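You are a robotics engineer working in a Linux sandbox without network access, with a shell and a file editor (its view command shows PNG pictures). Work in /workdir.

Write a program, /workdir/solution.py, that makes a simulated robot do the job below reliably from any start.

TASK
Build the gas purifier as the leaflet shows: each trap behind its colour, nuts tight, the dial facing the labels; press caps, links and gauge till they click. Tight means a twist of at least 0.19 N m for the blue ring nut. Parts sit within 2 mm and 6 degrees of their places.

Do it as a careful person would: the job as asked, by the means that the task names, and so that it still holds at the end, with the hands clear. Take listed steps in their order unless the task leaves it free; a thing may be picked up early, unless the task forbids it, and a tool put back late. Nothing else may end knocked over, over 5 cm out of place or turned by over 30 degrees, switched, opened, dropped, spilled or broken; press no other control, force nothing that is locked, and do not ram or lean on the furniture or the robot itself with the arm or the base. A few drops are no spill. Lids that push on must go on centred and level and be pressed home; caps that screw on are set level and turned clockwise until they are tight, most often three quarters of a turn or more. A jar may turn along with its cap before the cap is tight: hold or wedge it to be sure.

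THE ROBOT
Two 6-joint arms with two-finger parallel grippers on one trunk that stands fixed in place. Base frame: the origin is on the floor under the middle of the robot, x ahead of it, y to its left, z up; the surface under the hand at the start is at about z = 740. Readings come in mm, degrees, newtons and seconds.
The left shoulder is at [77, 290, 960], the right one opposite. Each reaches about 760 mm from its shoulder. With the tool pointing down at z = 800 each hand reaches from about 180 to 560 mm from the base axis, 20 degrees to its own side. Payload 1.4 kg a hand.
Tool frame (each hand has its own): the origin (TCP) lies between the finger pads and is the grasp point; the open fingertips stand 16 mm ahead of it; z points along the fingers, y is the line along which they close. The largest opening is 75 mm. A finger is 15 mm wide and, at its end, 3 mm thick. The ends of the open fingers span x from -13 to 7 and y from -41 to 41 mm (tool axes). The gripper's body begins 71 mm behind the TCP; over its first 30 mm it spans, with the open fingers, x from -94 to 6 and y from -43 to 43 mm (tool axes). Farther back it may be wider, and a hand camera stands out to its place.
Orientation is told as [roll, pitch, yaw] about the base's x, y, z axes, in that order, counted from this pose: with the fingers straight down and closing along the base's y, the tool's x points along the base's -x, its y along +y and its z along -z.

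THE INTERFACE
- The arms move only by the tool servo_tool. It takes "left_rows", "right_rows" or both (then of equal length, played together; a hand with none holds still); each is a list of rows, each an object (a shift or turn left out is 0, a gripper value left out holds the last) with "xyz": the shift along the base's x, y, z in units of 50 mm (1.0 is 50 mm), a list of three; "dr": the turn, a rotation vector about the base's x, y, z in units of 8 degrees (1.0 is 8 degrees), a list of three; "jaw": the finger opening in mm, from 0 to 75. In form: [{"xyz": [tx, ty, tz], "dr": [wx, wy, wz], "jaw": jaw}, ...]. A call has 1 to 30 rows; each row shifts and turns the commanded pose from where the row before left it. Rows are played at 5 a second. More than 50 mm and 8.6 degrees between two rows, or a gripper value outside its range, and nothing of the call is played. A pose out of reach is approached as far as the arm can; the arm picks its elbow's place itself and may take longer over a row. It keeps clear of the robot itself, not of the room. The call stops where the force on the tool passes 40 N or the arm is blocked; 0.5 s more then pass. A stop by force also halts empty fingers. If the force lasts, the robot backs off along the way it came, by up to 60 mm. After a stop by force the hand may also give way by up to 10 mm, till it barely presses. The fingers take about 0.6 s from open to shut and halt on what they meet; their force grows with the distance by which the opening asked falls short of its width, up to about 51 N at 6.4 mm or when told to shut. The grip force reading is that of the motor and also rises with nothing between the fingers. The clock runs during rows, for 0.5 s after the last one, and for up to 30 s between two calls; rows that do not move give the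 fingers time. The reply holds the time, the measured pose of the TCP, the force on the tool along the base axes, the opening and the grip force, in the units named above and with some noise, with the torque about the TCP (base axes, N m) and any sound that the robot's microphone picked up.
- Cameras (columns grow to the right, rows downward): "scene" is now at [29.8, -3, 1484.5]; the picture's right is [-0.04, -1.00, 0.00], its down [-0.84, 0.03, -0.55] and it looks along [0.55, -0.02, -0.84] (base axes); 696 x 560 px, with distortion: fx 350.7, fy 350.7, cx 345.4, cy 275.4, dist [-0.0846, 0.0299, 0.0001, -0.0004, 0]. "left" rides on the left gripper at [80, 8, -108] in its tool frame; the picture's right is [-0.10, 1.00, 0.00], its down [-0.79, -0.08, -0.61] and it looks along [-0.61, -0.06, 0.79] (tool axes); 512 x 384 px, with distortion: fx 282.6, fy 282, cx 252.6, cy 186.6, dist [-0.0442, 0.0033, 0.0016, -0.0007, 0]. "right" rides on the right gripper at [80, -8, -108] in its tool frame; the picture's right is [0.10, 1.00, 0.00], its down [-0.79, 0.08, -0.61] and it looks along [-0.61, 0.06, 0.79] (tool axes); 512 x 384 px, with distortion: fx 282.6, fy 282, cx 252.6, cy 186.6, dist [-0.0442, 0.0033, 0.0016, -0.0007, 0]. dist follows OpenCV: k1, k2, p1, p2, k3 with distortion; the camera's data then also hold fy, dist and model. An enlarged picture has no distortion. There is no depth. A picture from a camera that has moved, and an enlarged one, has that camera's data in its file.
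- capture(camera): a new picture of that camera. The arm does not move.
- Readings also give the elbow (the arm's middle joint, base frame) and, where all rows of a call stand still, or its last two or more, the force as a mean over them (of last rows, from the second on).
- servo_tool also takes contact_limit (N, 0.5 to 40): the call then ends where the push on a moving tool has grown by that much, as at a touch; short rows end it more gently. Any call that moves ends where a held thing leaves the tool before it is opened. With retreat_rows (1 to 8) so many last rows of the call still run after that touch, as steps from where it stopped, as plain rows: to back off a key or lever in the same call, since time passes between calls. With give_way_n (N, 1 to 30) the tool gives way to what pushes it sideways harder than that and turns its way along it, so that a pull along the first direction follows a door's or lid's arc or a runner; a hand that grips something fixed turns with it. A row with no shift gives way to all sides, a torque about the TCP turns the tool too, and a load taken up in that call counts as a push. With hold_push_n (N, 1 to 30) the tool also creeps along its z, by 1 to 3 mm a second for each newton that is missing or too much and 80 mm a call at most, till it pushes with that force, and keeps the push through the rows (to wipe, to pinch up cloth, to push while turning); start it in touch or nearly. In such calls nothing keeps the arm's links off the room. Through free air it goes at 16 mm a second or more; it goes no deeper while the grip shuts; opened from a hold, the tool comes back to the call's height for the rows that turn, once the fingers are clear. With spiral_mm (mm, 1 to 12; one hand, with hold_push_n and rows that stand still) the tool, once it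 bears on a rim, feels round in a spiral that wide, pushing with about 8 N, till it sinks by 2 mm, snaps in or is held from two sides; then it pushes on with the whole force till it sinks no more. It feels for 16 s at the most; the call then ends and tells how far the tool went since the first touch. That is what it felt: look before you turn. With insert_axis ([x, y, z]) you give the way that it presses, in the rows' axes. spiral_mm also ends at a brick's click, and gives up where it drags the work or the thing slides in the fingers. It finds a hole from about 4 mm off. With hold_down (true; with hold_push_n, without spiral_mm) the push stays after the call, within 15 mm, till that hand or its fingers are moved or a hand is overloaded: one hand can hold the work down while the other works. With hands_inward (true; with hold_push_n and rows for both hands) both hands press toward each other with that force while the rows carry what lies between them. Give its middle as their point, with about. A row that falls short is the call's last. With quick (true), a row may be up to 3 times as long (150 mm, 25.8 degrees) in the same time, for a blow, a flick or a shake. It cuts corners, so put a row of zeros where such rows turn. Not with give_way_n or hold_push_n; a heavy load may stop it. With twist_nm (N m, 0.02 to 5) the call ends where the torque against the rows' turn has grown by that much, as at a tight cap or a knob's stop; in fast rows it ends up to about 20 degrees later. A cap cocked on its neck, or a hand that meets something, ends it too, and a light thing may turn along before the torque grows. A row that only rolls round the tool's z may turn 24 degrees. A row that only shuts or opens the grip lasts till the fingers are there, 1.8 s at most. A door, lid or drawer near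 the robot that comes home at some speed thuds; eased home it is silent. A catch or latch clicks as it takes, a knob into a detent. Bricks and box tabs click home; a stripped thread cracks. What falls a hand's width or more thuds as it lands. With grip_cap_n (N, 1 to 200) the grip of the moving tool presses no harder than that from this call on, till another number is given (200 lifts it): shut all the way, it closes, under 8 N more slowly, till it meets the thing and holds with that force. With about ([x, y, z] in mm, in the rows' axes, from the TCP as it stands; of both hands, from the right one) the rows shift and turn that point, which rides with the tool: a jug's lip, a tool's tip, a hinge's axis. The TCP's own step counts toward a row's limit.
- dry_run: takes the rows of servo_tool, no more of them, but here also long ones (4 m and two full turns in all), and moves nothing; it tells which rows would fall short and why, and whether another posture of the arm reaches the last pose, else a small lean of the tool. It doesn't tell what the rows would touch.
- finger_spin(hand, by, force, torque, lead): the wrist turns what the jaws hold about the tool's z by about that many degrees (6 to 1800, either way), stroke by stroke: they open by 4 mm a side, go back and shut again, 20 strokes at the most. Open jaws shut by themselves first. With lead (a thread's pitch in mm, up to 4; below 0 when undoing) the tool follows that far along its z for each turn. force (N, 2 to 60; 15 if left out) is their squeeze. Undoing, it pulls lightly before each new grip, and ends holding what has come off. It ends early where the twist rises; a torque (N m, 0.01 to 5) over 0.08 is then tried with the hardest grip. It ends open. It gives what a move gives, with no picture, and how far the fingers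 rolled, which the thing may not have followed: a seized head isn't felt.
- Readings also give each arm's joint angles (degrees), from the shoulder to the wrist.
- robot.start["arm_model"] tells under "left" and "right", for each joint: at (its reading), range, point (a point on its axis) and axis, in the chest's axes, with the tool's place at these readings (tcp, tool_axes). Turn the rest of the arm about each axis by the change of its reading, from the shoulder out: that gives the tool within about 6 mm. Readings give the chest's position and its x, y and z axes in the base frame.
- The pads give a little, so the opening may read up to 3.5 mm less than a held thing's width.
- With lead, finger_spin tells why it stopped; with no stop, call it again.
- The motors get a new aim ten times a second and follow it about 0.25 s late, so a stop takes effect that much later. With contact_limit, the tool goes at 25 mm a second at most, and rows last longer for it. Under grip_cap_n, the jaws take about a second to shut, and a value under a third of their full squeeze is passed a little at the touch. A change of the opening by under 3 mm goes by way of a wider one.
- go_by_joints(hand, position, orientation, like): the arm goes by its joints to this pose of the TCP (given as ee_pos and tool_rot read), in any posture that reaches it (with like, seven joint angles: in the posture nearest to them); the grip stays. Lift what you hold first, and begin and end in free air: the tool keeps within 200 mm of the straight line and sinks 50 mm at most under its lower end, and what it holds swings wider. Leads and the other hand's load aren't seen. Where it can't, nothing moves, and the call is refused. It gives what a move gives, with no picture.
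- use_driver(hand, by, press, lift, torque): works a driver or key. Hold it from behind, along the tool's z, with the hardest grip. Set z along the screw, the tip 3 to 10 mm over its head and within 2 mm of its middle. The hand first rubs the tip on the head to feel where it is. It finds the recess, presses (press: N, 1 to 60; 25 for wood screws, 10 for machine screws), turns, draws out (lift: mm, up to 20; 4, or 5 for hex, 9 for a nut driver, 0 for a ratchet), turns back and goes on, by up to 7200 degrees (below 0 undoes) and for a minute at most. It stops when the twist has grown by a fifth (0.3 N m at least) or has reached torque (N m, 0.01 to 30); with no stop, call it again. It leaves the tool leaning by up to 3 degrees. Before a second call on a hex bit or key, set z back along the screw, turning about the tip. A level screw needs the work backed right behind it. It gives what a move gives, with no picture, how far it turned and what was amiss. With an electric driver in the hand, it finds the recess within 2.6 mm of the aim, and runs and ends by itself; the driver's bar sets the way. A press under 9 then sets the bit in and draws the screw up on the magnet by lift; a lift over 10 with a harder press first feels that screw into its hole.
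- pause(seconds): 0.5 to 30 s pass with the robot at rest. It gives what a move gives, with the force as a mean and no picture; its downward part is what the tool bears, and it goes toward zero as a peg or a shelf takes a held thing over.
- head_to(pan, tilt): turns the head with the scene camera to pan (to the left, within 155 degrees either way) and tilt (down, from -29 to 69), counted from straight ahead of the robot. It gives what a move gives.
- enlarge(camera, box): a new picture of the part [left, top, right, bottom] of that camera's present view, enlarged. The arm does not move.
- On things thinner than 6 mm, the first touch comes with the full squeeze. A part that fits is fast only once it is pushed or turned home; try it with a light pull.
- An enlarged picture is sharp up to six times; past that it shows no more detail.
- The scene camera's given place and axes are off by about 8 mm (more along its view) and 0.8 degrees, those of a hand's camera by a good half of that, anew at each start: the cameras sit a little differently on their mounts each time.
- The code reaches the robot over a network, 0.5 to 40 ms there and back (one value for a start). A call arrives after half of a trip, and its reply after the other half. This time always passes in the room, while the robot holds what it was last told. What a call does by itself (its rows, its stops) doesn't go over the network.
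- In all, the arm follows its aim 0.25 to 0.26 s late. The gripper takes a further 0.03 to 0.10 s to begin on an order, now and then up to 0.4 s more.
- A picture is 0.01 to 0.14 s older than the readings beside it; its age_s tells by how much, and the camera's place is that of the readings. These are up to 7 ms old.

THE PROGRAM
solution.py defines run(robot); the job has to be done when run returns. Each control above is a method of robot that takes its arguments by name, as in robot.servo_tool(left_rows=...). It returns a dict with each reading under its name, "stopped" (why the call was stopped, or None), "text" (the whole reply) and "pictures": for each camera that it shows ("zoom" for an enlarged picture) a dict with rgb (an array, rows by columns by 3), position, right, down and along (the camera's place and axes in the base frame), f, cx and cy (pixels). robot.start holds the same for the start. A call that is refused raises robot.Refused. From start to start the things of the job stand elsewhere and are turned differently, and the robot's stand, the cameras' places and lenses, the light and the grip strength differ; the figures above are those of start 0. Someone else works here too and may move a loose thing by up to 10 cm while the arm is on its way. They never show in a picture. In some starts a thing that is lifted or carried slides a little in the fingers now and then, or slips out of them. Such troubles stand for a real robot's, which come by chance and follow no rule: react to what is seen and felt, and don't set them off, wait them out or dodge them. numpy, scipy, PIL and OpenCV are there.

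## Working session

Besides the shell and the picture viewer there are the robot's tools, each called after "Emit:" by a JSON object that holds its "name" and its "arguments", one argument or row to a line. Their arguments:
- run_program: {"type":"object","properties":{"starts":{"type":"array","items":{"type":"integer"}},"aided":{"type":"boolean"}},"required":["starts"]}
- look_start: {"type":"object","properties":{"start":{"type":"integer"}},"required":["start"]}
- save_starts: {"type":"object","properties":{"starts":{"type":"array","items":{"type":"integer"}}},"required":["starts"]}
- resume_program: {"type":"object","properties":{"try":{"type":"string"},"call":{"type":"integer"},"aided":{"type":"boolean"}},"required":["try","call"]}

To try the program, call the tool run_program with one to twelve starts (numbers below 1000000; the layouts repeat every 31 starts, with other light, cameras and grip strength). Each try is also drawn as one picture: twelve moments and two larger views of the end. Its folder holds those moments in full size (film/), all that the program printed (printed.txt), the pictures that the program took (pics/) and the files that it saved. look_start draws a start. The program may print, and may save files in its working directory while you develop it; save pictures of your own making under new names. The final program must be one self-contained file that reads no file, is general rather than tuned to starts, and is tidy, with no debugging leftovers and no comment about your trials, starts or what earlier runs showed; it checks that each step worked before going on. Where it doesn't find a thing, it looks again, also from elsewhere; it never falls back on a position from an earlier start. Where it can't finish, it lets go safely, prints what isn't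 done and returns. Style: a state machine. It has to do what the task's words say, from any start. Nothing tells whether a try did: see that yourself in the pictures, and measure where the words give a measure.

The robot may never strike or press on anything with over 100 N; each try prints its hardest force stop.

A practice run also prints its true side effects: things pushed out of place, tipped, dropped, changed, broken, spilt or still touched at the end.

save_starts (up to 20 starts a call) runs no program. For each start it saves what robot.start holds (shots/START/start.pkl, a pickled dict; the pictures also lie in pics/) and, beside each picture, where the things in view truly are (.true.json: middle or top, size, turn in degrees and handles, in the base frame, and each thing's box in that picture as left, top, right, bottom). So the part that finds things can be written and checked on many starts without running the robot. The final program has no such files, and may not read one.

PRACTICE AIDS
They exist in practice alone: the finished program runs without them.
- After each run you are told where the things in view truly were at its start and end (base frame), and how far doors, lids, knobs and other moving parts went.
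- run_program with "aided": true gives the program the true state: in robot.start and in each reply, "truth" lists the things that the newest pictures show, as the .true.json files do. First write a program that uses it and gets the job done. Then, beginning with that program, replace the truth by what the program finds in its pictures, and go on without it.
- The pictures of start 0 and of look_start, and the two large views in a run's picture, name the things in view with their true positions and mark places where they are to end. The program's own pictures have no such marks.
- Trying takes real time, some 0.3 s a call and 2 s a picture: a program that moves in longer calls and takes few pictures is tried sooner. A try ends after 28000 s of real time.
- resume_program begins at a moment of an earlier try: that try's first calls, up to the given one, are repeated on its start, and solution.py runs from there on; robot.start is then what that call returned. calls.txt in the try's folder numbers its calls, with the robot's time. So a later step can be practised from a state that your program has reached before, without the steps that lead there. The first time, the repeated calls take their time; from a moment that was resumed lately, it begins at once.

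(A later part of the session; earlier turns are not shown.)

```bash
cd /workdir; ./S 040 8; grep -h REACH runs/040*/log.txt | head -3
```

```text
== 040_start108 15 The purifier is built. moves 9 dabs 0 1 0 1 1 1 1 1 
  c189 gauge left :  ! heard: pop
  c228 gauge left :  ! heard: pop
  c267 gauge left :  ! heard: pop
  c306 gauge left :  ! heard: pop
  c346 gauge left :  ! heard: pop
== 040_start109 16 The purifier is built. moves 9 dabs 0 4 0 0 0 1 0 0 
  c216 gauge left :  ! heard: pop
  c251 gauge right :  ! heard: pop
  c286 gauge left :  ! heard: pop
  c325 gauge left :  ! heard: pop
  c359 gauge left :  ! heard: pop
== 040_start111 18 The purifier is built. moves 15 dabs 0 0 1 1 0 1 0 1 
  c394 gauge left :  ! heard: pop
  c433 gauge left :  ! heard: pop
  c467 gauge left :  ! heard: pop
  c506 gauge left :  ! heard: pop
  c541 gauge right :  ! heard: pop
== 040_start117 24 The purifier is built. moves 24 dabs 1 1 0 0 2 2 0 0 0 1 0 
  c184 link right : APPROACH the link is not where it was gap22.0
  c201 link right : APPROACH the link is not where it was gap22.0
  c219 link right : APPROACH the link is not where it was gap22.0
  c259 link right : PRESS the link does not click gap5.4
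  c445 gauge left :  ! heard: pop
  c488 gauge left :  ! heard: pop
  c530 gauge left :  ! heard: pop
  c542 gauge left :  ! heard: pop
== 040_start84 22 The purifier is built. moves 13 dabs 0 0 0 0 0 1 1 0 1 
  c310 gauge left :  ! heard: pop
  c344 gauge left :  ! heard: pop
  c356 gauge left :  ! heard: pop
  c360 gauge left : CHECK the gauge has popped out gap51.8
  c380 gauge left :  ! heard: pop
  c420 gauge left :  ! heard: pop
  c459 gauge left :  ! heard: pop
  c493 gauge left :  ! heard: pop
== 040_start89 27  moves 9 dabs 0 0 0 1 0 0 
  c115 link right :  ! heard: pop
  c119 link right : CHECK the link has popped out gap18.7
  c139 link left :  ! heard: pop
  c282 gauge left :  ! heard: pop
  c316 gauge left :  ! heard: pop
  c350 gauge left :  ! heard: pop
  c350 gauge left : GRASP  4 (left hand): the held thing left the tool; the commanded p gap0.0
  c366 gauge left : CHOOSE no hand can get at the gauge gap49.4
== 040_start91 29 The purifier is built. moves 11 dabs 0 2 0 1 0 0 1 1 
  c261 gauge right :  ! heard: pop
  c300 gauge right :  ! heard: pop
  c334 gauge right :  ! heard: pop
  c368 gauge left :  ! heard: pop
  c408 gauge left :  ! heard: pop
== 040_start93 0 The purifier is built. moves 13 dabs 0 1 0 1 1 0 1 1 0 0 
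  c111 link right :  ! heard: pop
  c115 link right : CHECK the link has popped out gap18.6
  c135 link left :  ! heard: pop
  c299 gauge left :  ! heard: pop
  c339 gauge right :  ! heard: pop
  c352 gauge right :  ! heard: pop
  c356 gauge right : CHECK the gauge has popped out gap51.8
  c376 gauge left :  ! heard: pop
== 040_start95 2  moves 22 dabs 0 1 0 0 0 0 0 0 0 0 0 
  c416 gauge left : GRASP the fingers missed the gauge gap0.0
  c548 gauge left :  ! heard: pop
  c582 gauge left :  ! heard: pop
  c594 gauge left :  ! heard: pop
  c598 gauge left : CHECK the gauge has popped out gap51.5
  c618 gauge left :  ! heard: pop
  c631 gauge left :  ! heard: pop
  c635 gauge left : CHECK the gauge has popped out gap51.7
== 040_start99 6 The purifier is built. moves 9 dabs 1 1 18 1 1 1 1 1 
  c80 link right : PRESS the plate is not where it was gap5.3
  c275 gauge left :  ! heard: pop
  c314 gauge left :  ! heard: pop
  c354 gauge left :  ! heard: pop
  c393 gauge left :  ! heard: pop
  c433 gauge left :  ! heard: pop
  ! REACH right hand out of reach, approached as far as the arm can: row 1 (row 1: the arm can't take that pose from this posture; short by 0.0 mm and 3.0 degrees)
  ! REACH right hand out of reach, approached as far as the arm can: row 1 (row 1: the arm can't take that pose from this posture; short by 0.0 mm and 3.0 degrees)
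  ! REACH right hand out of reach, approached as far as the arm can: row 1 (row 1: the arm can't take that pose from this posture; short by 0.0 mm and 3.0 degrees)
```

```bash
cd /workdir && for s in 84 89 93 95; do ./L 040_start$s | sed 's/\. / /g;s/\.\]/]/g' | awk '/^MOVE/{buf=$2" "$3" "$5" "$9"\n";next} /^ miss|^ r |heard|REACH/{buf=buf substr($0,1,100)"\n"} /popped out/{printf "%s",buf}' ; done | sed 's/ r release/ rel/;s/ r press/ prs/;s/#[0-9]* [^ ]* fix[^ ]* //' | head -75
```

```text
gauge left g153 p44>44
 ! heard: pop
 miss [-2 2 11.6][-0.1 0.7 -0.6] F [0.1 0.7 -0.4] 
 ! heard: snap
 rel [-0.1 1.6 0.5][0.7 0.3 0.2] 38.70 [1 1.6 5.6] [-0.2 -1.4 -1]
 rel [-4.4 3.8 -8.9][1.5 1.6 0.3] 51.80 [-0.2 0.1 0.1] [-0.1 0 -0.3]
 ! heard: pop
 rel [-5.1 4 -0.4][1.6 2 0.2] 51.80 [-1.1 -0.2 -1.1] [0 -0.1 0]
 rel [-5.1 4 -0.4][1.6 2 0.2] 51.80 [-1.1 -0.2 -1.1] [0 -0.1 0]
 rel [-5.3 4 24.2][1.8 2.5 0.2] 51.80 [-0.9 0.3 -0.3] [0 0 -0.2]
link right g97 p37>25
 miss [-4.5 -1.6 10.5][-0.1 0.5 0.2] F [1.1 2.3 0.4] 
 ! heard: snap
 rel [-1.1 -0.7 -0.8][0.8 0.3 0.2] 5.60 [-1 0.4 3.9] [-0.2 0 0.1]
 rel [-1.7 0 0.3][0.8 0.2 0.3] 18.70 [-0.3 0.1 0] [0.2 -0.2 -0.2]
 ! heard: pop
 rel [-7.4 -1.6 7.6][0.5 1 0.4] 18.70 [0.8 0 -0.8] [-0.2 0 0.2]
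 rel [-7.4 -1.6 7.6][0.5 1 0.4] 18.70 [0.8 0 -0.8] [-0.2 0 0.2]
 rel [-10.8 -3.9 30.9][0.2 1.3 0.5] 18.70 [2.1 1.4 0.6] [0.1 -0.3 0.5]
link right g90 p20>20
 miss [-0.8 1 13.8][-0.2 -0.3 0.4] F [0 0.6 -1] 
 ! heard: snap
 rel [-0.7 -0.2 1.3][0.3 0.8 0] 5.30 [-2.4 -0.9 2.9] [1.1 -0.3 0]
 rel [-3.9 -1.6 -9.2][-0.2 1.7 0.1] 18.60 [-0.9 -1.4 -0.2] [-0.1 -0.1 0.4]
 ! heard: pop
 rel [-3.6 -0.1 3.6][-0 1.4 0.2] 18.60 [1.9 0.4 -0.3] [-0.2 0.2 -0.2]
 rel [-3.6 -0.1 3.6][-0 1.4 0.2] 18.60 [1.9 0.4 -0.3] [-0.2 0.2 -0.2]
 rel [-2.8 0.1 28.9][-0.1 1.7 0.2] 18.60 [-0.3 -0.3 -0.4] [0.4 -0.4 0.2]
gauge right g196 p28>28
 ! heard: pop
 miss [-3.8 -0.1 11.9][-0.4 0.5 0.2] F [0.1 0.2 -0.9] 
 ! heard: snap
 rel [-0.3 -0.6 0.6][-0.2 0.9 0.5] 38.80 [-0.8 0.3 5.6] [0.5 -2 -0.3]
 rel [-4 -4.2 -9.5][-1.2 2.1 0.4] 51.80 [-0.6 -0.8 0.4] [0.3 0 -0.3]
 ! heard: pop
 rel [-2.9 -5.5 -0.9][-0.9 2.1 0.3] 51.80 [1.9 3 -0.4] [-0.1 -0.1 -0.1]
 rel [-2.9 -5.5 -0.9][-0.9 2.1 0.3] 51.80 [1.9 3 -0.4] [-0.1 -0.1 -0.1]
 rel [-1.7 -5.2 24.8][-1.1 2.2 0.4] 51.80 [-1.2 -1.1 0.5] [0.5 -0.2 -0.1]
gauge left g153 p44>44
 ! heard: pop
 miss [-1.7 3.3 13.9][0.1 0.4 -0] F [-0.4 0.5 -0.1] 
 ! heard: snap
 rel [0.1 1 0][0.9 0.4 0.6] 38.50 [-1 1.5 5.1] [-0.4 -1.3 0.2]
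 rel [-3.2 1.9 -4.3][1.5 0.9 0.6] 51.50 [0.2 1.1 1.7] [0 0.1 -0.2]
 ! heard: pop
 rel [-5.9 2.4 0.8][1.8 1.7 0.5] 51.50 [0.4 -0.2 -1.5] [-0.2 0.2 0.5]
 rel [-5.9 2.4 0.8][1.8 1.7 0.5] 51.50 [0.4 -0.2 -1.5] [-0.2 0.2 0.5]
 rel [-5.1 1.4 26.1][1.8 1.4 0.6] 51.50 [0.4 0.6 -0.6] [-0.1 -0.1 -0.1]
gauge left g196 p28>28
 ! heard: snap
 ! heard: pop
 miss [-1.2 1.8 11.6][0.3 0.6 0.4] F [-0.6 0.3 0.2] 
 ! heard: snap
 rel [-0.1 0.8 0.5][0.5 0.3 0.5] 38.80 [-0.5 -0.1 5.5] [-0.8 0 0.4]
 rel [-4.2 1.8 -6.9][0.8 1.3 0.6] 51.70 [0.3 0.6 -0.1] [-0.4 -0.2 0.1]
 ! heard: pop
 rel [-7.6 1.9 3.1][0.8 1.3 0.6] 51.70 [1 -1.1 -0.9] [0.1 -0.1 0]
 rel [-7.6 1.9 3.1][0.8 1.3 0.6] 51.70 [1 -1.1 -0.9] [0.1 -0.1 0]
 rel [-8.3 1.7 28.1][1 1.6 0.6] 51.70 [-0.4 0.3 -0.6] [0.1 -0.3 0]
gauge left g196 p28>28
 ! heard: pop
 miss [-2.5 3.1 11.4][0.2 0.8 -0.2] F [-0.2 -0.2 0.2] 
 ! heard: snap
 rel [-0.1 0.1 0.6][0.8 0.6 0.2] 38.80 [-1.9 1.4 4.4] [-1 -2 -0.9]
 rel [-4.7 1.7 -6.1][1.1 1.4 0.2] 51.90 [0.2 0.5 0.4] [-0.1 0.3 0.2]
 rel [-5.7 1.8 -0.8][1.2 1.4 0.2] 51.90 [1.9 -0.2 -0.5] [-0.2 -0.3 -0.3]
 rel [-5.7 1.8 -0.8][1.2 1.4 0.2] 51.90 [1.9 -0.2 -0.5] [-0.2 -0.3 -0.3]
 ! heard: pop
 rel [-5.7 0.6 25.3][1.1 1.6 0.3] 51.90 [2.1 -0.3 -0.4] [-0.4 0 0]
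```

```bash
cd /workdir; W=125 ./R 040_start117 160 345 3 | grep -v '^ r ' | head -48; ./V 040_start117 4 320 $(./L 040_start117 | grep -B3 "link is not where" | grep -o "#[0-9]*" | tr -d '#' | sed -n '2,3p;5,6p')
```

```text
PRESS c165
 ! heard: snap
 miss [0 0.2 0.2][0.3 -0.1 0.7] #33 0.70/87 F [-3 0.6 4.2] 
 HOME link left 97 [0.1 0.2 -0.1]
 #35 check 0.72/150 [-0.1 0.2 0.4][-0.3 -0.1 0.8]
MOVE link right cost11.9 g111 [748 -264 761] p50>48 seat [488 45 762] 
 #38 approach 0.00/0 [0 0 0][0 0 0]
SETBACK APPROACH the link is not where it was gap22.0
 plate 0.76 +link[748 -264 761]/2(0.47) #39
MOVE link right cost12.6 g111 [748 -264 761] p50>48 seat [488 45 762] 
 reconsider [748.2 -264.4 760.5]/2(0.47) [748.5 -264.5 760.2]/0(0.39) #41
 #42 approach 0.00/0 [0 0 0][0 0 0]
SETBACK APPROACH the link is not where it was gap22.0
 plate 0.76 +link[748 -264 761]/2(0.46) #43
MOVE link right cost13.2 g111 [748 -264 761] p50>48 seat [488 45 762] 
 reconsider [748.2 -264.4 760.5]/2(0.46) [748.7 -264.6 760]/0(0.14) #45
 #46 approach 0.00/0 [0 0 0][0 0 0]
SETBACK APPROACH the link is not where it was gap22.0
 plate 0.76 +link[748 -264 761]/2(0.47) #47
MOVE link right cost13.5 g110 [748 -264 761] p54>52 seat [488 45 762] 
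 reconsider [748.2 -264.4 760.5]/2(0.47) [748.4 -264.3 760]/0(0.48) #49
 #50 approach 0.71/200 [2.7 0.5 -1.5][0.2 -0.5 0.5]
 gap 5.40
 see_load #51 0.49/127 [0.8 -0 -3.6][7.4 -5.1 -4.7] 
INSERT c253
 miss [-1.8 -1 13.7][-0.2 -0.1 0.1] #52 0.52/126 F [1.1 -0.1 0.6] 
 miss [0.3 0.5 4.8][-0.2 1.2 -0.2] #53 0.51/113 F [0.8 0.6 4.1] 
PRESS c259
SETBACK PRESS the link does not click gap5.4
MOVE link right cost9.0 g110 [489 46 787] p53>52 table [420 140 740] 
 see_load #55 0.63/128 [-0.6 0.9 4][-0.9 4.4 -1.7] 
SET_DOWN c282
 miss [-2.8 -2.4 5.3][-0.6 0.4 -0.1] #56 0.65/125 F [-0.7 0.2 0.7] 
 miss [-0.7 -1.2 -0.3][-0.6 0.4 -0.1] #57 0.64/126 F [0.4 0.7 -0.3] 
MOVE link left cost2.8 g90 [418 137 760] p20>20 seat [488 45 762] 
 reconsider [418.1 137.5 760]/0(0.46) [417.9 137.3 760]/0(0.52) #60
 #61 approach 0.67/184 [1.4 0.7 -2.2][-0 -0.3 -0.2]
 gap 5.90
 see_load #62 0.77/118 [0.3 0 -1.1][0.9 -1.4 0.2] 
INSERT c316
 miss [0.2 1.3 14.5][-0 0.6 -0] #63 0.68/111 F [0 0.8 0.2] 
 ! heard: snap
 #65 check 0.68/131 [-0 0.1 0.3][-0.4 -0 0.3]
MOVE sleeve left cost0.3 g11 [558 219 785] p16>16 table [420 100 740] 
 #68 approach 0.60/402 [-1.4 -0 1.3][-0.4 -0.6 -0]
 gap 34.70
```

View /tmp/a.jpg

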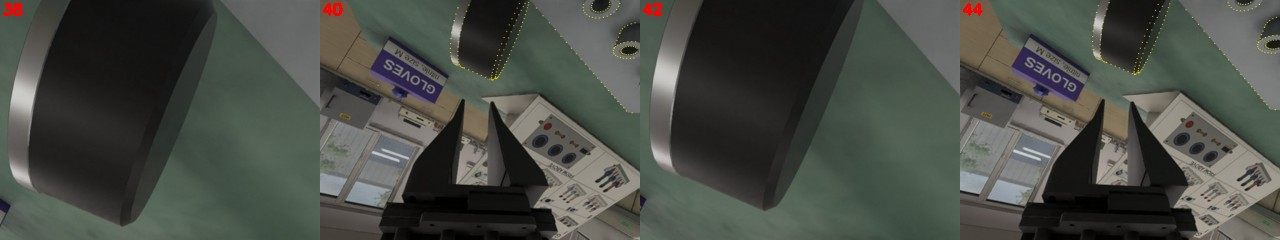

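```bash
cd /workdir && W=110 ./R 040_start99 55 270 5 | grep -v '^ r ' | grep -v "^ *#.*check\|gap \|heard" | head -40; W=110 ./R 040_start95 0 540 0 | grep "MOVE\|SETB\|plate 0"; W=130 ./R 040_start89 335 400 0 | grep "MOVE\|SETB\|plate 0" | head -4
```

```text
MOVE link right cost7.1 g104 [600 -118 765] p25>36 seat [474 143 762] 
 reconsider [600.1 -117.9 764.5]/12(0.46) [599.9 -117.9 764.2]/13(0.46) #15
 #16 approach 0.65/184 [1.6 0.4 -2.2][0.2 0.1 -0.1]
 see_load #17 0.48/115 [0.2 0.4 -3.5][12.2 -4.5 -4.4] 
INSERT c74
 miss [-7.2 -4.1 10.1][-0.3 -1.7 1] #18 0.50/113 F [0.2 0 0.1] 
 miss [0.1 1.1 2.9][0.6 -4.4 0.7] #19 0.63/86 F [-2.8 -2.1 2.2] 
PRESS c80
 #21 absorb 0.12/585 [-1 0.4 -0.5][-0 0.2 0.1]
SETBACK PRESS the plate is not where it was gap5.3
MOVE link left cost10.9 g76 [617 14 760] p36>36 table [300 280 740] 
 #26 approach 0.70/89 [0 0.1 -1.1][0 0 0.5]
 see_load #27 0.52/71 [0.2 0.4 -2.5][10.7 0.7 6.1] 
SET_DOWN c120
 miss [-1.2 0.9 5.4][0.4 0.2 0.5] #28 0.61/58 F [-0.1 -0.4 -0.2] 
 miss [-1.1 -1.5 0.8][-0 0.3 0.2] #29 0.59/57 F [0.3 -0.4 0.6] 
MOVE link left cost2.9 g94 [298 276 760] p20>20 seat [474 59 762] 
 #32 approach 0.70/155 [0.3 0.5 -0.2][0.1 0.4 0.2]
 see_load #33 0.73/92 [-1.1 0.7 0.3][3.5 -0.7 -0] 
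INSERT c154
 miss [-2.3 -0.8 12.3][0.3 0.5 -0.2] #34 0.78/91 F [0.5 -0.9 -0.1] 
 miss [-0 0.6 2.6][-0.1 -1.8 -0.2] #35 0.68/84 F [0.7 -0.4 2] 
PRESS c160
 miss [-0 0.4 1.8][-0.5 -0.5 -0.2] #36 0.72/79 F [0.2 -0.2 3.8] 
 HOME link left 94 [0.6 0.6 -1.6]
MOVE gauge left cost3.6 g31 [321 -49 771] p15>15 seat [474 209 762] 
 reconsider [320.6 -49 770.9]/0(0.66) [320.7 -49.1 770.9]/0(0.63) #41
 #42 approach 0.71/162 [0.2 -0.1 0.6][-0.2 -0.2 0.1]
 see_load #43 0.59/118 [0.3 0.6 0.3][-0.5 -6 0.1] 
INSERT c195
 miss [-0.7 3.5 12.1][0.3 0.5 0.4] #44 0.72/94 F [0.1 0.6 0.4] 
 miss [-1.6 -1.8 9.8][0.2 0.5 0.1] #45 0.71/94 F [-0.1 1.1 6.1] 
 miss [-0.2 0.5 9.9][0.4 0.5 0.3] #46 0.72/94 F [-0.9 2.2 9.3] 
 miss [-0.5 -0.1 10.1][0.4 0.5 0.1] #47 0.72/94 F [0.3 1.5 7.5] 
 miss [0.4 0.4 10.1][0.4 0.4 0.1] #48 0.73/94 F [-0.4 1.8 6.2] 
MOVE gauge left cost3.4 g150 [475 209 793] p24>24 seat [475 209 762] 
 #67 approach 0.66/209 [-0.6 0.2 1][-0.1 -0.1 0.6]
 plate 0.80 +seal[407 287 757]/0(0.75) +seal[407 363 757]/0(0.75) +seal[407 439 757]/0(0.75) +cap[518 -87 747]
MOVE link right cost6.4 g92 [342 -377 760] p0>0 table [320 -180 740] 
MOVE link left cost2.7 g90 [318 -180 760] p20>20 seat [496 109 762] 
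MOVE link right cost7.7 g106 [607 -60 761] p32>30 table [400 200 740] 
MOVE link left cost2.7 g90 [399 197 760] p20>20 seat [412 105 762] 
MOVE gauge right cost10.8 g153 [665 -182 771] p44>44 table [380 -60 740] 
 plate 0.73 -gauge(0.01) +gauge[428 -61 751]/90(0.49) #48
MOVE gauge right cost13.5 g158 [428 -61 751] p0>0 table [320 -229 751] 
MOVE gauge right cost11.3 g154 [320 -260 751] p42>48 table [320 -100 740] 
 plate 0.74 -gauge(0.02) +gauge[348 -114 754]/77(0.40) #63
MOVE gauge right cost14.7 g164 [348 -114 754] p15>20 table [320 -289 751] 
MOVE gauge right cost11.6 g155 [319 -320 751] p36>54 table [320 -40 740] 
 plate 0.73 -gauge(0.02) +gauge[352 -43 756]/65(0.45) #83
MOVE gauge left cost15.8 g18 [352 -43 756] p3>62 table [320 -160 740] 
MOVE gauge left cost4.4 g151 [320 -159 771] p31>31 seat [562 113 762] 
SETBACK GRASP the fingers missed the gauge gap0.0
 plate 0.73 -gauge(0.01) +gauge[279 -268 753]/89(0.50) #94
MOVE gauge right cost18.3 g179 [279 -268 753] p27>62 table [500 -280 748] 
MOVE gauge right cost9.2 g35 [501 -281 779] p24>24 table [440 -40 740] 
MOVE gauge left cost5.2 g151 [441 -41 771] p31>31 seat [562 113 762] 
MOVE gauge left cost4.6 g152 [547 86 793] p38>38 seat [547 86 762] 
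SETBACK GRASP stopped in row 4 (left hand): the held thing left the tool; the commanded p gap0.0
 plate 0.74 +gauge[601 128 762]/113(0.36) #81
SETBACK CHOOSE no hand can get at the gauge gap49.4
```

```bash
cd /workdir && wc -l src/* && cat mk && ls runs
```

```text
   100 src/10_geometry.py
   112 src/20_shape.py
   251 src/30_view.py
   128 src/40_kinematics.py
   324 src/45_arm.py
   266 src/50_things.py
    54 src/55_plan.py
   437 src/60_scene.py
   317 src/70_planner.py
   609 src/80_builder.py
  2598 total
#!/bin/sh
# mk [extra python line]: dev build; "mk final": clean build
cd /workdir; if [ "$1" = final ]; then cat src/[0-9]*.py > solution.py; else (cat src/[0-9]*.py dev/hook.py; echo "$1") > solution.py; fi; python3 -m py_compile solution.py
003_start1
004_start1
005_start1
006_start1
006_start9
007_start1
007_start4
007_start9
008_start9
009_start9
010_start0
011_start9
012_start9
013_start9
014_start9
015_start9
016_start9
017_start1
017_start10
017_start2
017_start3
017_start4
017_start5
017_start6
017_start7
017_start8
017_start9
018_start11
018_start12
018_start13
018_start14
018_start15
018_start16
018_start17
018_start18
018_start19
018_start20
019_start21
019_start22
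019_start23
019_start24
019_start25
019_start26
019_start27
019_start28
019_start29
019_start30
020_start9
021_start9
022_start9
023_start9
024_start9
025_start9
026_start9
027_start9
028_start9
029_start9
030_start32
030_start35
030_start36
030_start39
030_start41
031_start39
032_start39
033_start39
034_start32
034_start33
034_start34
034_start37
034_start41
034_start53
035_start9
036_start37
037_start9
038_start64
038_start77
038_start80
038_start83
038_start84
038_start85
038_start86
038_start88
038_start89
038_start91
039_start103
039_start108
039_start109
039_start111
039_start113
039_start116
039_start117
039_start119
039_start93
039_start95
039_start96
039_start99
040_start108
040_start109
040_start111
040_start117
040_start84
040_start89
040_start91
040_start93
040_start95
040_start99
```

```bash
cd /workdir && grep -n "    def \|^class \|^def " src/80_builder* | head -200
```

```text
9:class State(Enum):
36:def way_out(tool):
41:def round_about(thing, factor):
45:class Hunch:
49:    def __init__(self, sight):
55:    def rule_out(self, spot):
58:    def best(self):
62:class Builder:
65:    def __init__(self, robot):
75:    def run(self, state=State.SURVEY):
82:    def note(self, state, setback):
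91:    def pending(self):
96:    def accept(self, job, thing):
102:    def complete(self, job):
110:    def load(self):
116:    def hold(self, move):
121:    def gripping(self):
124:    def clicked(self):
129:    def see_load(self, anew=False):
154:    def find_goal(self):
162:    def miss(self):
168:    def tool_for(self, height):
179:    def hover(self, height):
188:    def altitude(self):
192:    def touch_down(self):
203:    def poise(self):
212:    def push(self, force):
218:    def let_go(self, spare, height):
225:    def nearest_arm(self, point):
228:    def view_from(self, arm, point, distance, elevation, aside):
245:    def survey(self):
251:    def look(self):
269:    def calibrate(self):
287:    def choose(self):
316:    def preparation(self):
324:    def inspect(self):
342:    def search(self):
365:    def approach(self):
397:    def grasp(self):
417:    def slide(self):
432:    def rake(self):
444:    def carry(self):
460:    def set_down(self):
474:    def insert(self):
496:    def press(self):
503:    def release(self):
513:    def check(self):
530:    def tighten(self):
536:        def tool(angle):
539:        def swing_round(begin, end):
575:    def recover(self):
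592:    def finish(self):
607:def run(robot):
```

```bash
cd /workdir && cat src/80_builder.py | head -330
```

```text
# ---------------------------------------------------------------- the state machine

THREAD, NUT_TRAVEL, TIGHT = 1.5, 4.5, 0.5
MOST_SETBACKS, MOST_MOVES, MOST_DABS, MOST_STROKES = 12, 16, 20, 30


class State(Enum):
    SURVEY = auto()
    LOOK = auto()
    CALIBRATE = auto()
    CHOOSE = auto()
    INSPECT = auto()
    SEARCH = auto()
    APPROACH = auto()
    GRASP = auto()
    SLIDE = auto()
    RAKE = auto()
    CARRY = auto()
    SET_DOWN = auto()
    INSERT = auto()
    PRESS = auto()
    RELEASE = auto()
    CHECK = auto()
    TIGHTEN = auto()
    RECOVER = auto()
    FINISH = auto()
    END = auto()


DEEDS = {State.APPROACH: "take", State.GRASP: "take", State.CARRY: "fit", State.INSERT: "fit", State.PRESS: "fit",
         State.CHECK: "fit", State.TIGHTEN: "turn"}


def way_out(tool):
    """The direction nearest to straight up in which open fingers come off a thing."""
    return unit(EZ - tool[2, 1] * tool[:3, 1])


def round_about(thing, factor):
    return thing.middle + factor * (thing.corners - thing.middle)


class Hunch:
    """Where an opening may lie round its measured place; the doubt is greatest along the camera's line of sight."""
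    REACH, STEP = 4.5, 0.25

    def __init__(self, sight):
        ticks = np.arange(-self.REACH, self.REACH + 0.01, self.STEP)
        self.spots = np.stack(np.meshgrid(ticks, ticks), -1)
        spread = 0.75 ** 2 * np.eye(2) + 1.8 ** 2 * np.outer(sight[:2], sight[:2])
        self.chance = np.exp(-0.5 * np.sum(self.spots @ np.linalg.inv(spread) * self.spots, -1))

    def rule_out(self, spot):
        self.chance *= 1 - 0.8 * np.exp(-np.sum((self.spots - spot) ** 2, -1))

    def best(self):
        return self.spots.reshape(-1, 2)[cv2.GaussianBlur(self.chance, (0, 0), 0.8 / self.STEP).argmax()]


class Builder:
    """Builds the purifier. Each state is the method of its name, which returns the next state or raises a Setback."""

    def __init__(self, robot):
        self.link = Link(robot)
        self.arms = [Arm(self.link, side) for side in ("left", "right")]
        self.scene = Scene(self.link)
        self.planner = Planner(self.scene, self.arms)
        self.steps = leaflet()
        self.unsure, self.prepared, self.plate_goal = list(self.arms), False, None
        self.move, self.grip, self.likeness, self.bias = None, np.eye(4), 0.0, np.zeros(3)
        self.setbacks, self.moves, self.stuck, self.trouble, self.inspected = 0, 0, 0, "", True

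    def run(self, state=State.SURVEY):
        while state is not State.END:
            try:
                state = getattr(self, state.name.lower())()
            except (Setback, ValueError, IndexError, cv2.error) as setback:
                state = self.note(state, setback)

    def note(self, state, setback):
        """Counts a setback and makes the grasp that led to it dearer."""
        self.trouble, self.inspected = str(setback), state is State.INSPECT
        self.setbacks, self.stuck = self.setbacks + 1, self.stuck + 1 if state is State.RECOVER else 0
        if state in DEEDS:
            self.move.thing.examined = False
            self.planner.resent(self.move, DEEDS[state])
        return State.RECOVER if self.setbacks < 2 * MOST_SETBACKS else State.FINISH

    def pending(self):
        """The jobs of the leaflet's first unfinished step: one that is begun first, then the farthest."""
        jobs = next(filter(None, ([job for job in step if not job.done] for step in self.steps)), [])
        return sorted(jobs, key=lambda job: (not job.thing, -(self.scene.plate.pose @ job.seat)[0, 3]))

    def accept(self, job, thing):
        """Counts a part as sitting at its seat."""
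        job.thing = thing
        self.scene.fitted.append(thing)
        return State.LOOK if job.kind is NUT else self.complete(job)

    def complete(self, job):
        job.done, self.setbacks, self.moves = True, 0, 0
        self.planner.grudges, self.planner.shunned = {}, []
        return State.LOOK

    # ---- what is in the hand

    @property
    def load(self):
        """The held thing, at the pose that follows from the hand's."""
        thing = self.move.thing
        thing.pose = self.move.arm.tool @ self.grip
        return thing

    def hold(self, move):
        self.planner.carried, self.scene.held = move, [move.thing] if move else []
        if move:
            self.link.sounds.clear()

    def gripping(self):
        return -5 < self.move.arm.gap - self.move.thing.kind.widths[self.move.grasp] < 2 and self.move.arm.gap > 3

    def clicked(self):
        """Whether the held thing has been heard to click home, and not to pop out since."""
        sounds = [sound for sound in self.link.sounds if any(word in sound for word in ("snap", "click", "pop"))]
        return bool(sounds) and "pop" not in sounds[-1]

    def see_load(self, anew=False):
        """Measures how the held thing sits in the fingers; anew, it may have slid down, or rolled if it is the gauge."""
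        thing, tool = self.load, self.move.arm.tool
        if not self.gripping():
            raise Setback(f"the {thing.kind.name} has slipped")
        view = self.move.arm.look(round_about(thing, 1.45 if anew else 1.3))
        guesses = [(thing.pose, (1.5, 0.3, 1.5), (1, 1.5, 0.3), 0)]
        if anew:
            guesses = [(thing.pose @ about(DIAL, turn(roll * DEG * EY)), (2.5, 0.5, 2.5), (4, 4, 1.5), (roll / 100) ** 2)
                       for roll in (range(-24, 25, 6) if thing.kind is GAUGE else [0])]
            guesses += [(shift(-slip * way_out(tool)) @ thing.pose, (5, 0.5, 6), (4, 15, 3), 0.07)
                        for slip in np.arange(0, 0.7 * thing.kind.middle[2], 8)]
        found = []
        for T, mm, degrees, handicap in guesses:
            fit = self.scene.locate(view, Thing(thing.kind, T), carry(tool, 9 * EZ), belief(mm, degrees, tool[:3, :3]))
            found.append(((fit.score - 0.2 - handicap) * fit.count, fit.score, fit.motion @ T))
        _, score, T = max(found, key=lambda entry: entry[0])
        if not anew and score < 0.75 * self.likeness:
            return self.see_load(anew=True)
        if anew:
            self.likeness = score
        if score > 0.25:
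            self.grip = inverse(tool) @ T
        return score > 0.25

    def find_goal(self):
        """Learns where the hand is from what its camera sees round the held thing's goal."""
        scene, arm, job = self.scene, self.move.arm, self.move.job
        on_plate = job and arm.sees(arm.tool, carry(scene.plate.pose, PLATE.shape.points)) > 0.15
        landmarks = scene.landmarks(*scene.loose, *scene.boards) if on_plate else scene.landmarks()
        if not arm.fix(landmarks, [self.load.body]) and on_plate:
            raise Setback("the plate is not where it was")

    def miss(self):
        """By how much the held thing is off its goal, as the hand's camera sees it: a shift and a turn."""
        self.see_load()
        self.find_goal()
        return screw_of(self.load.pose @ inverse(self.move.goal), self.move.goal[:3, 3])

    def tool_for(self, height):
        """The tool's pose that brings the held thing to a height above its goal, as straight as the joints allow."""
        arm, goal = self.move.arm, shift(self.bias + height * EZ) @ self.move.goal
        askew = turn_of((self.move.thing.kind.grasps[self.move.grasp] @ self.grip)[:3, :3])
        for share in np.linspace(0, 1, 6):
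            left = np.r_[share * askew[:2], askew[2] * (1 if self.move.thing.kind.round else share)]
            T = goal @ pose(turn(left)) @ inverse(self.grip)
            if leeway(arm.joints_for(T)) > DEG:
                break
        return T

    def hover(self, height):
        """Brings the held thing to a height above its goal and learns what the arm misses that by."""
        self.move.arm.run_up(self.tool_for(height))
        miss = self.miss() - height * np.eye(6)[2]
        if miss[2] > 8 or norm(miss[:2]) > 14:
            raise Setback(f"the {self.load.kind.name} does not get to its place")
        self.bias -= 0.7 * np.clip(miss[:3], -4, 4)
        return miss

    def altitude(self):
        """How far the held thing's lowest point is above where it will rest."""
        return self.load.corners[:, 2].min() - carry(self.move.goal, self.load.kind.corners)[:, 2].min()

    def touch_down(self):
        """Lowers the held thing till it bears on the table."""
        arm = self.move.arm
        for deeper in (9, 12, 16):
            arm.run_up(self.tool_for(7), deeper)
            self.miss()
            if self.altitude() < (8 if arm.reading("ft_force")[2] > 1.5 else 2):
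                arm.relax()
                return True
        return False

    def poise(self):
        """Brings a thing that is to stand on its pins level and just over the table, so that it drops straight."""
        for slack in (1, 1, 1.2, 1.4, 1.7, 2, 20):
            lean, push = norm(self.hover(1.2)[3:5]), self.move.arm.reading("ft_force")[2]
            if lean < 0.8 * DEG * slack and push < 1.3 * slack and self.altitude() < min(2.2 * slack, 5):
                return True
            self.bias[2] += 0.3 * np.clip(push - 1, 0, 5)
        return False

    def push(self, force):
        """Presses the held thing down with a force."""
        arm = self.move.arm
        path = [arm.joints_for(shift(0, 0, -1) @ arm.tool)] * 3
        arm.follow(path, arm.loads(path, -force * EZ, carry(self.grip, 5 * EZ)), rest=1)

    def let_go(self, spare, height):
        arm = self.move.arm
        arm.open(arm.gap + 1 + spare)
        self.hold(None)
        arm.glide(shift(12 * way_out(arm.tool)) @ arm.tool, 6)
        arm.rise(height - 12)

    def nearest_arm(self, point):
        return min(self.arms, key=lambda arm: norm(arm.root - point))

    def view_from(self, arm, point, distance, elevation, aside):
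        """Turns a hand's camera on a point, from as near to the given distance and direction as it can."""
        azimuth, room = heading(point - arm.root) + aside * arm.sign * DEG, self.scene.room()
        self.arms[arm is self.arms[0]].park(room)
        axes = leaning_hand(azimuth, (70 - elevation) * DEG)
        sight = turn(azimuth * EZ) @ turn(elevation * DEG * EY) @ EX
        for extra in range(0, 200, 20):
            T = shift(point - distance * sight + extra * EZ - carry(axes, arm.mount[:3, 3])) @ axes
            q = np.clip(arm.joints_for(T), LOWEST + 5 * DEG, HIGHEST - 5 * DEG)
            if clearance(arm.balls(q, arm.gap), room.floors + room.solids) > 35:
                break
        arm.travel(room, q)
        arm.play((), rest=1)
        return arm.fix(self.scene.landmarks())

    # ---- states

    def survey(self):
        for arm in self.arms:
            arm.sweep([arm.home])
        self.scene.survey()
        return State.LOOK

    def look(self):
        scene, carried = self.scene, self.planner.carried
        if carried:
            carried.arm.travel(scene.room(), carried.arm.above(carried.tool, 130), carry(self.grip, carried.thing.kind.corners))
        for arm in () if carried else self.arms:
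            arm.park(scene.room())
        before = scene.plate.corners
        scene.update(carried.arm.screens() if carried else ())
        if norm(scene.plate.corners - before, axis=1).max() > 20:
            self.prepared, self.plate_goal = len(scene.fitted) > 3, None
        for tower in zip(*self.steps[1:4]):
            if tower[0].done and not tower[-1].done and not scene.still_there(scene.view, copy(tower[0].thing)):
                for job in tower:
                    scene.fitted = [thing for thing in scene.fitted if thing is not job.thing]
                    job.thing, job.done, job.turned = None, False, 0.0
                raise Setback(f"the {tower[0].kind.name} has left its socket")
        return State.CALIBRATE if self.unsure and not carried else State.CHOOSE

    def calibrate(self):
        """Learns where an arm's hand truly is, from views of the plate and of the board on its side."""
        arm, plate = self.unsure[0], self.scene.plate
        board = min(self.scene.boards + [plate], key=lambda thing: norm(thing.middle - arm.root))
        arm.forget()
        arm.open(WIDEST)
        swerve = 12 * np.sin(2.0 * self.setbacks)
        fingers, found = arm.find_fingers(), []
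        for thing, *where in ((plate, 340, 62, 0), (board, 300, 66, 20), (board, 280, 42, -25), (plate, 270, 45, -25),
                              (plate, 260, 55, 30)):
            found.append(self.view_from(arm, thing.middle, *np.add(where, (0, 0, swerve))))
            fingers = fingers or arm.find_fingers()
        if not (fingers and sum(map(bool, found)) >= 4):
            raise Setback(f"the {arm.side} hand's camera does not find the plate")
        self.unsure.remove(arm)
        arm.park(self.scene.room())
        return State.CALIBRATE if self.unsure else State.CHOOSE

    def choose(self):
        planner, jobs = self.planner, self.pending()
        self.moves += 1
        spent = self.setbacks >= MOST_SETBACKS or self.moves > MOST_MOVES + self.setbacks
        if planner.carried:
            thing = planner.carried.thing
            move = planner.fit(jobs[0]) if thing.kind is jobs[0].kind and self.prepared and not spent else None
            move = move or planner.aside(thing, [])
            if not move:
                raise Setback(f"no place for the {thing.kind.name} is in reach")
            self.move = move
            return State.CARRY
        if not jobs or spent:
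            return State.FINISH
        if not self.inspected and any(job.kind in self.scene.missing() for job in jobs):
            return State.INSPECT
        move = None if self.prepared else self.preparation()
        for job in jobs:
            if job.thing and not move:
                move = planner.tighten(job)
            move = move or (None if job.thing else planner.fit(job))
        if not move and any(job.kind in self.scene.missing() for job in jobs):
            return State.SEARCH
        move = move or planner.unblock(jobs[0])
        if not move:
            raise Setback(f"no hand can get at the {jobs[0].kind.name}")
        self.move, move.arm.aim = move, None
        return State.TIGHTEN if move.stroke else State.APPROACH

    def preparation(self):
        """Before the build: slides the plate into easy reach, and brings out parts that would get shut in."""
        if self.plate_goal is None:
            self.plate_goal = self.planner.plate_goal()
        move = (self.plate_goal is not None and self.planner.drag(self.plate_goal)) or self.planner.fetch_early()
        self.prepared = not move or self.moves > MOST_MOVES - 5
        return move

    def inspect(self):
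        """Looks whether a lost part has landed at or on one of its seats."""
        scene, self.inspected = self.scene, True
        for job in self.pending():
            if job.kind in scene.missing() and not job.thing:
                seated = Thing(job.kind, scene.plate.pose @ job.seat)
                arm = self.nearest_arm(scene.plate.middle)
```

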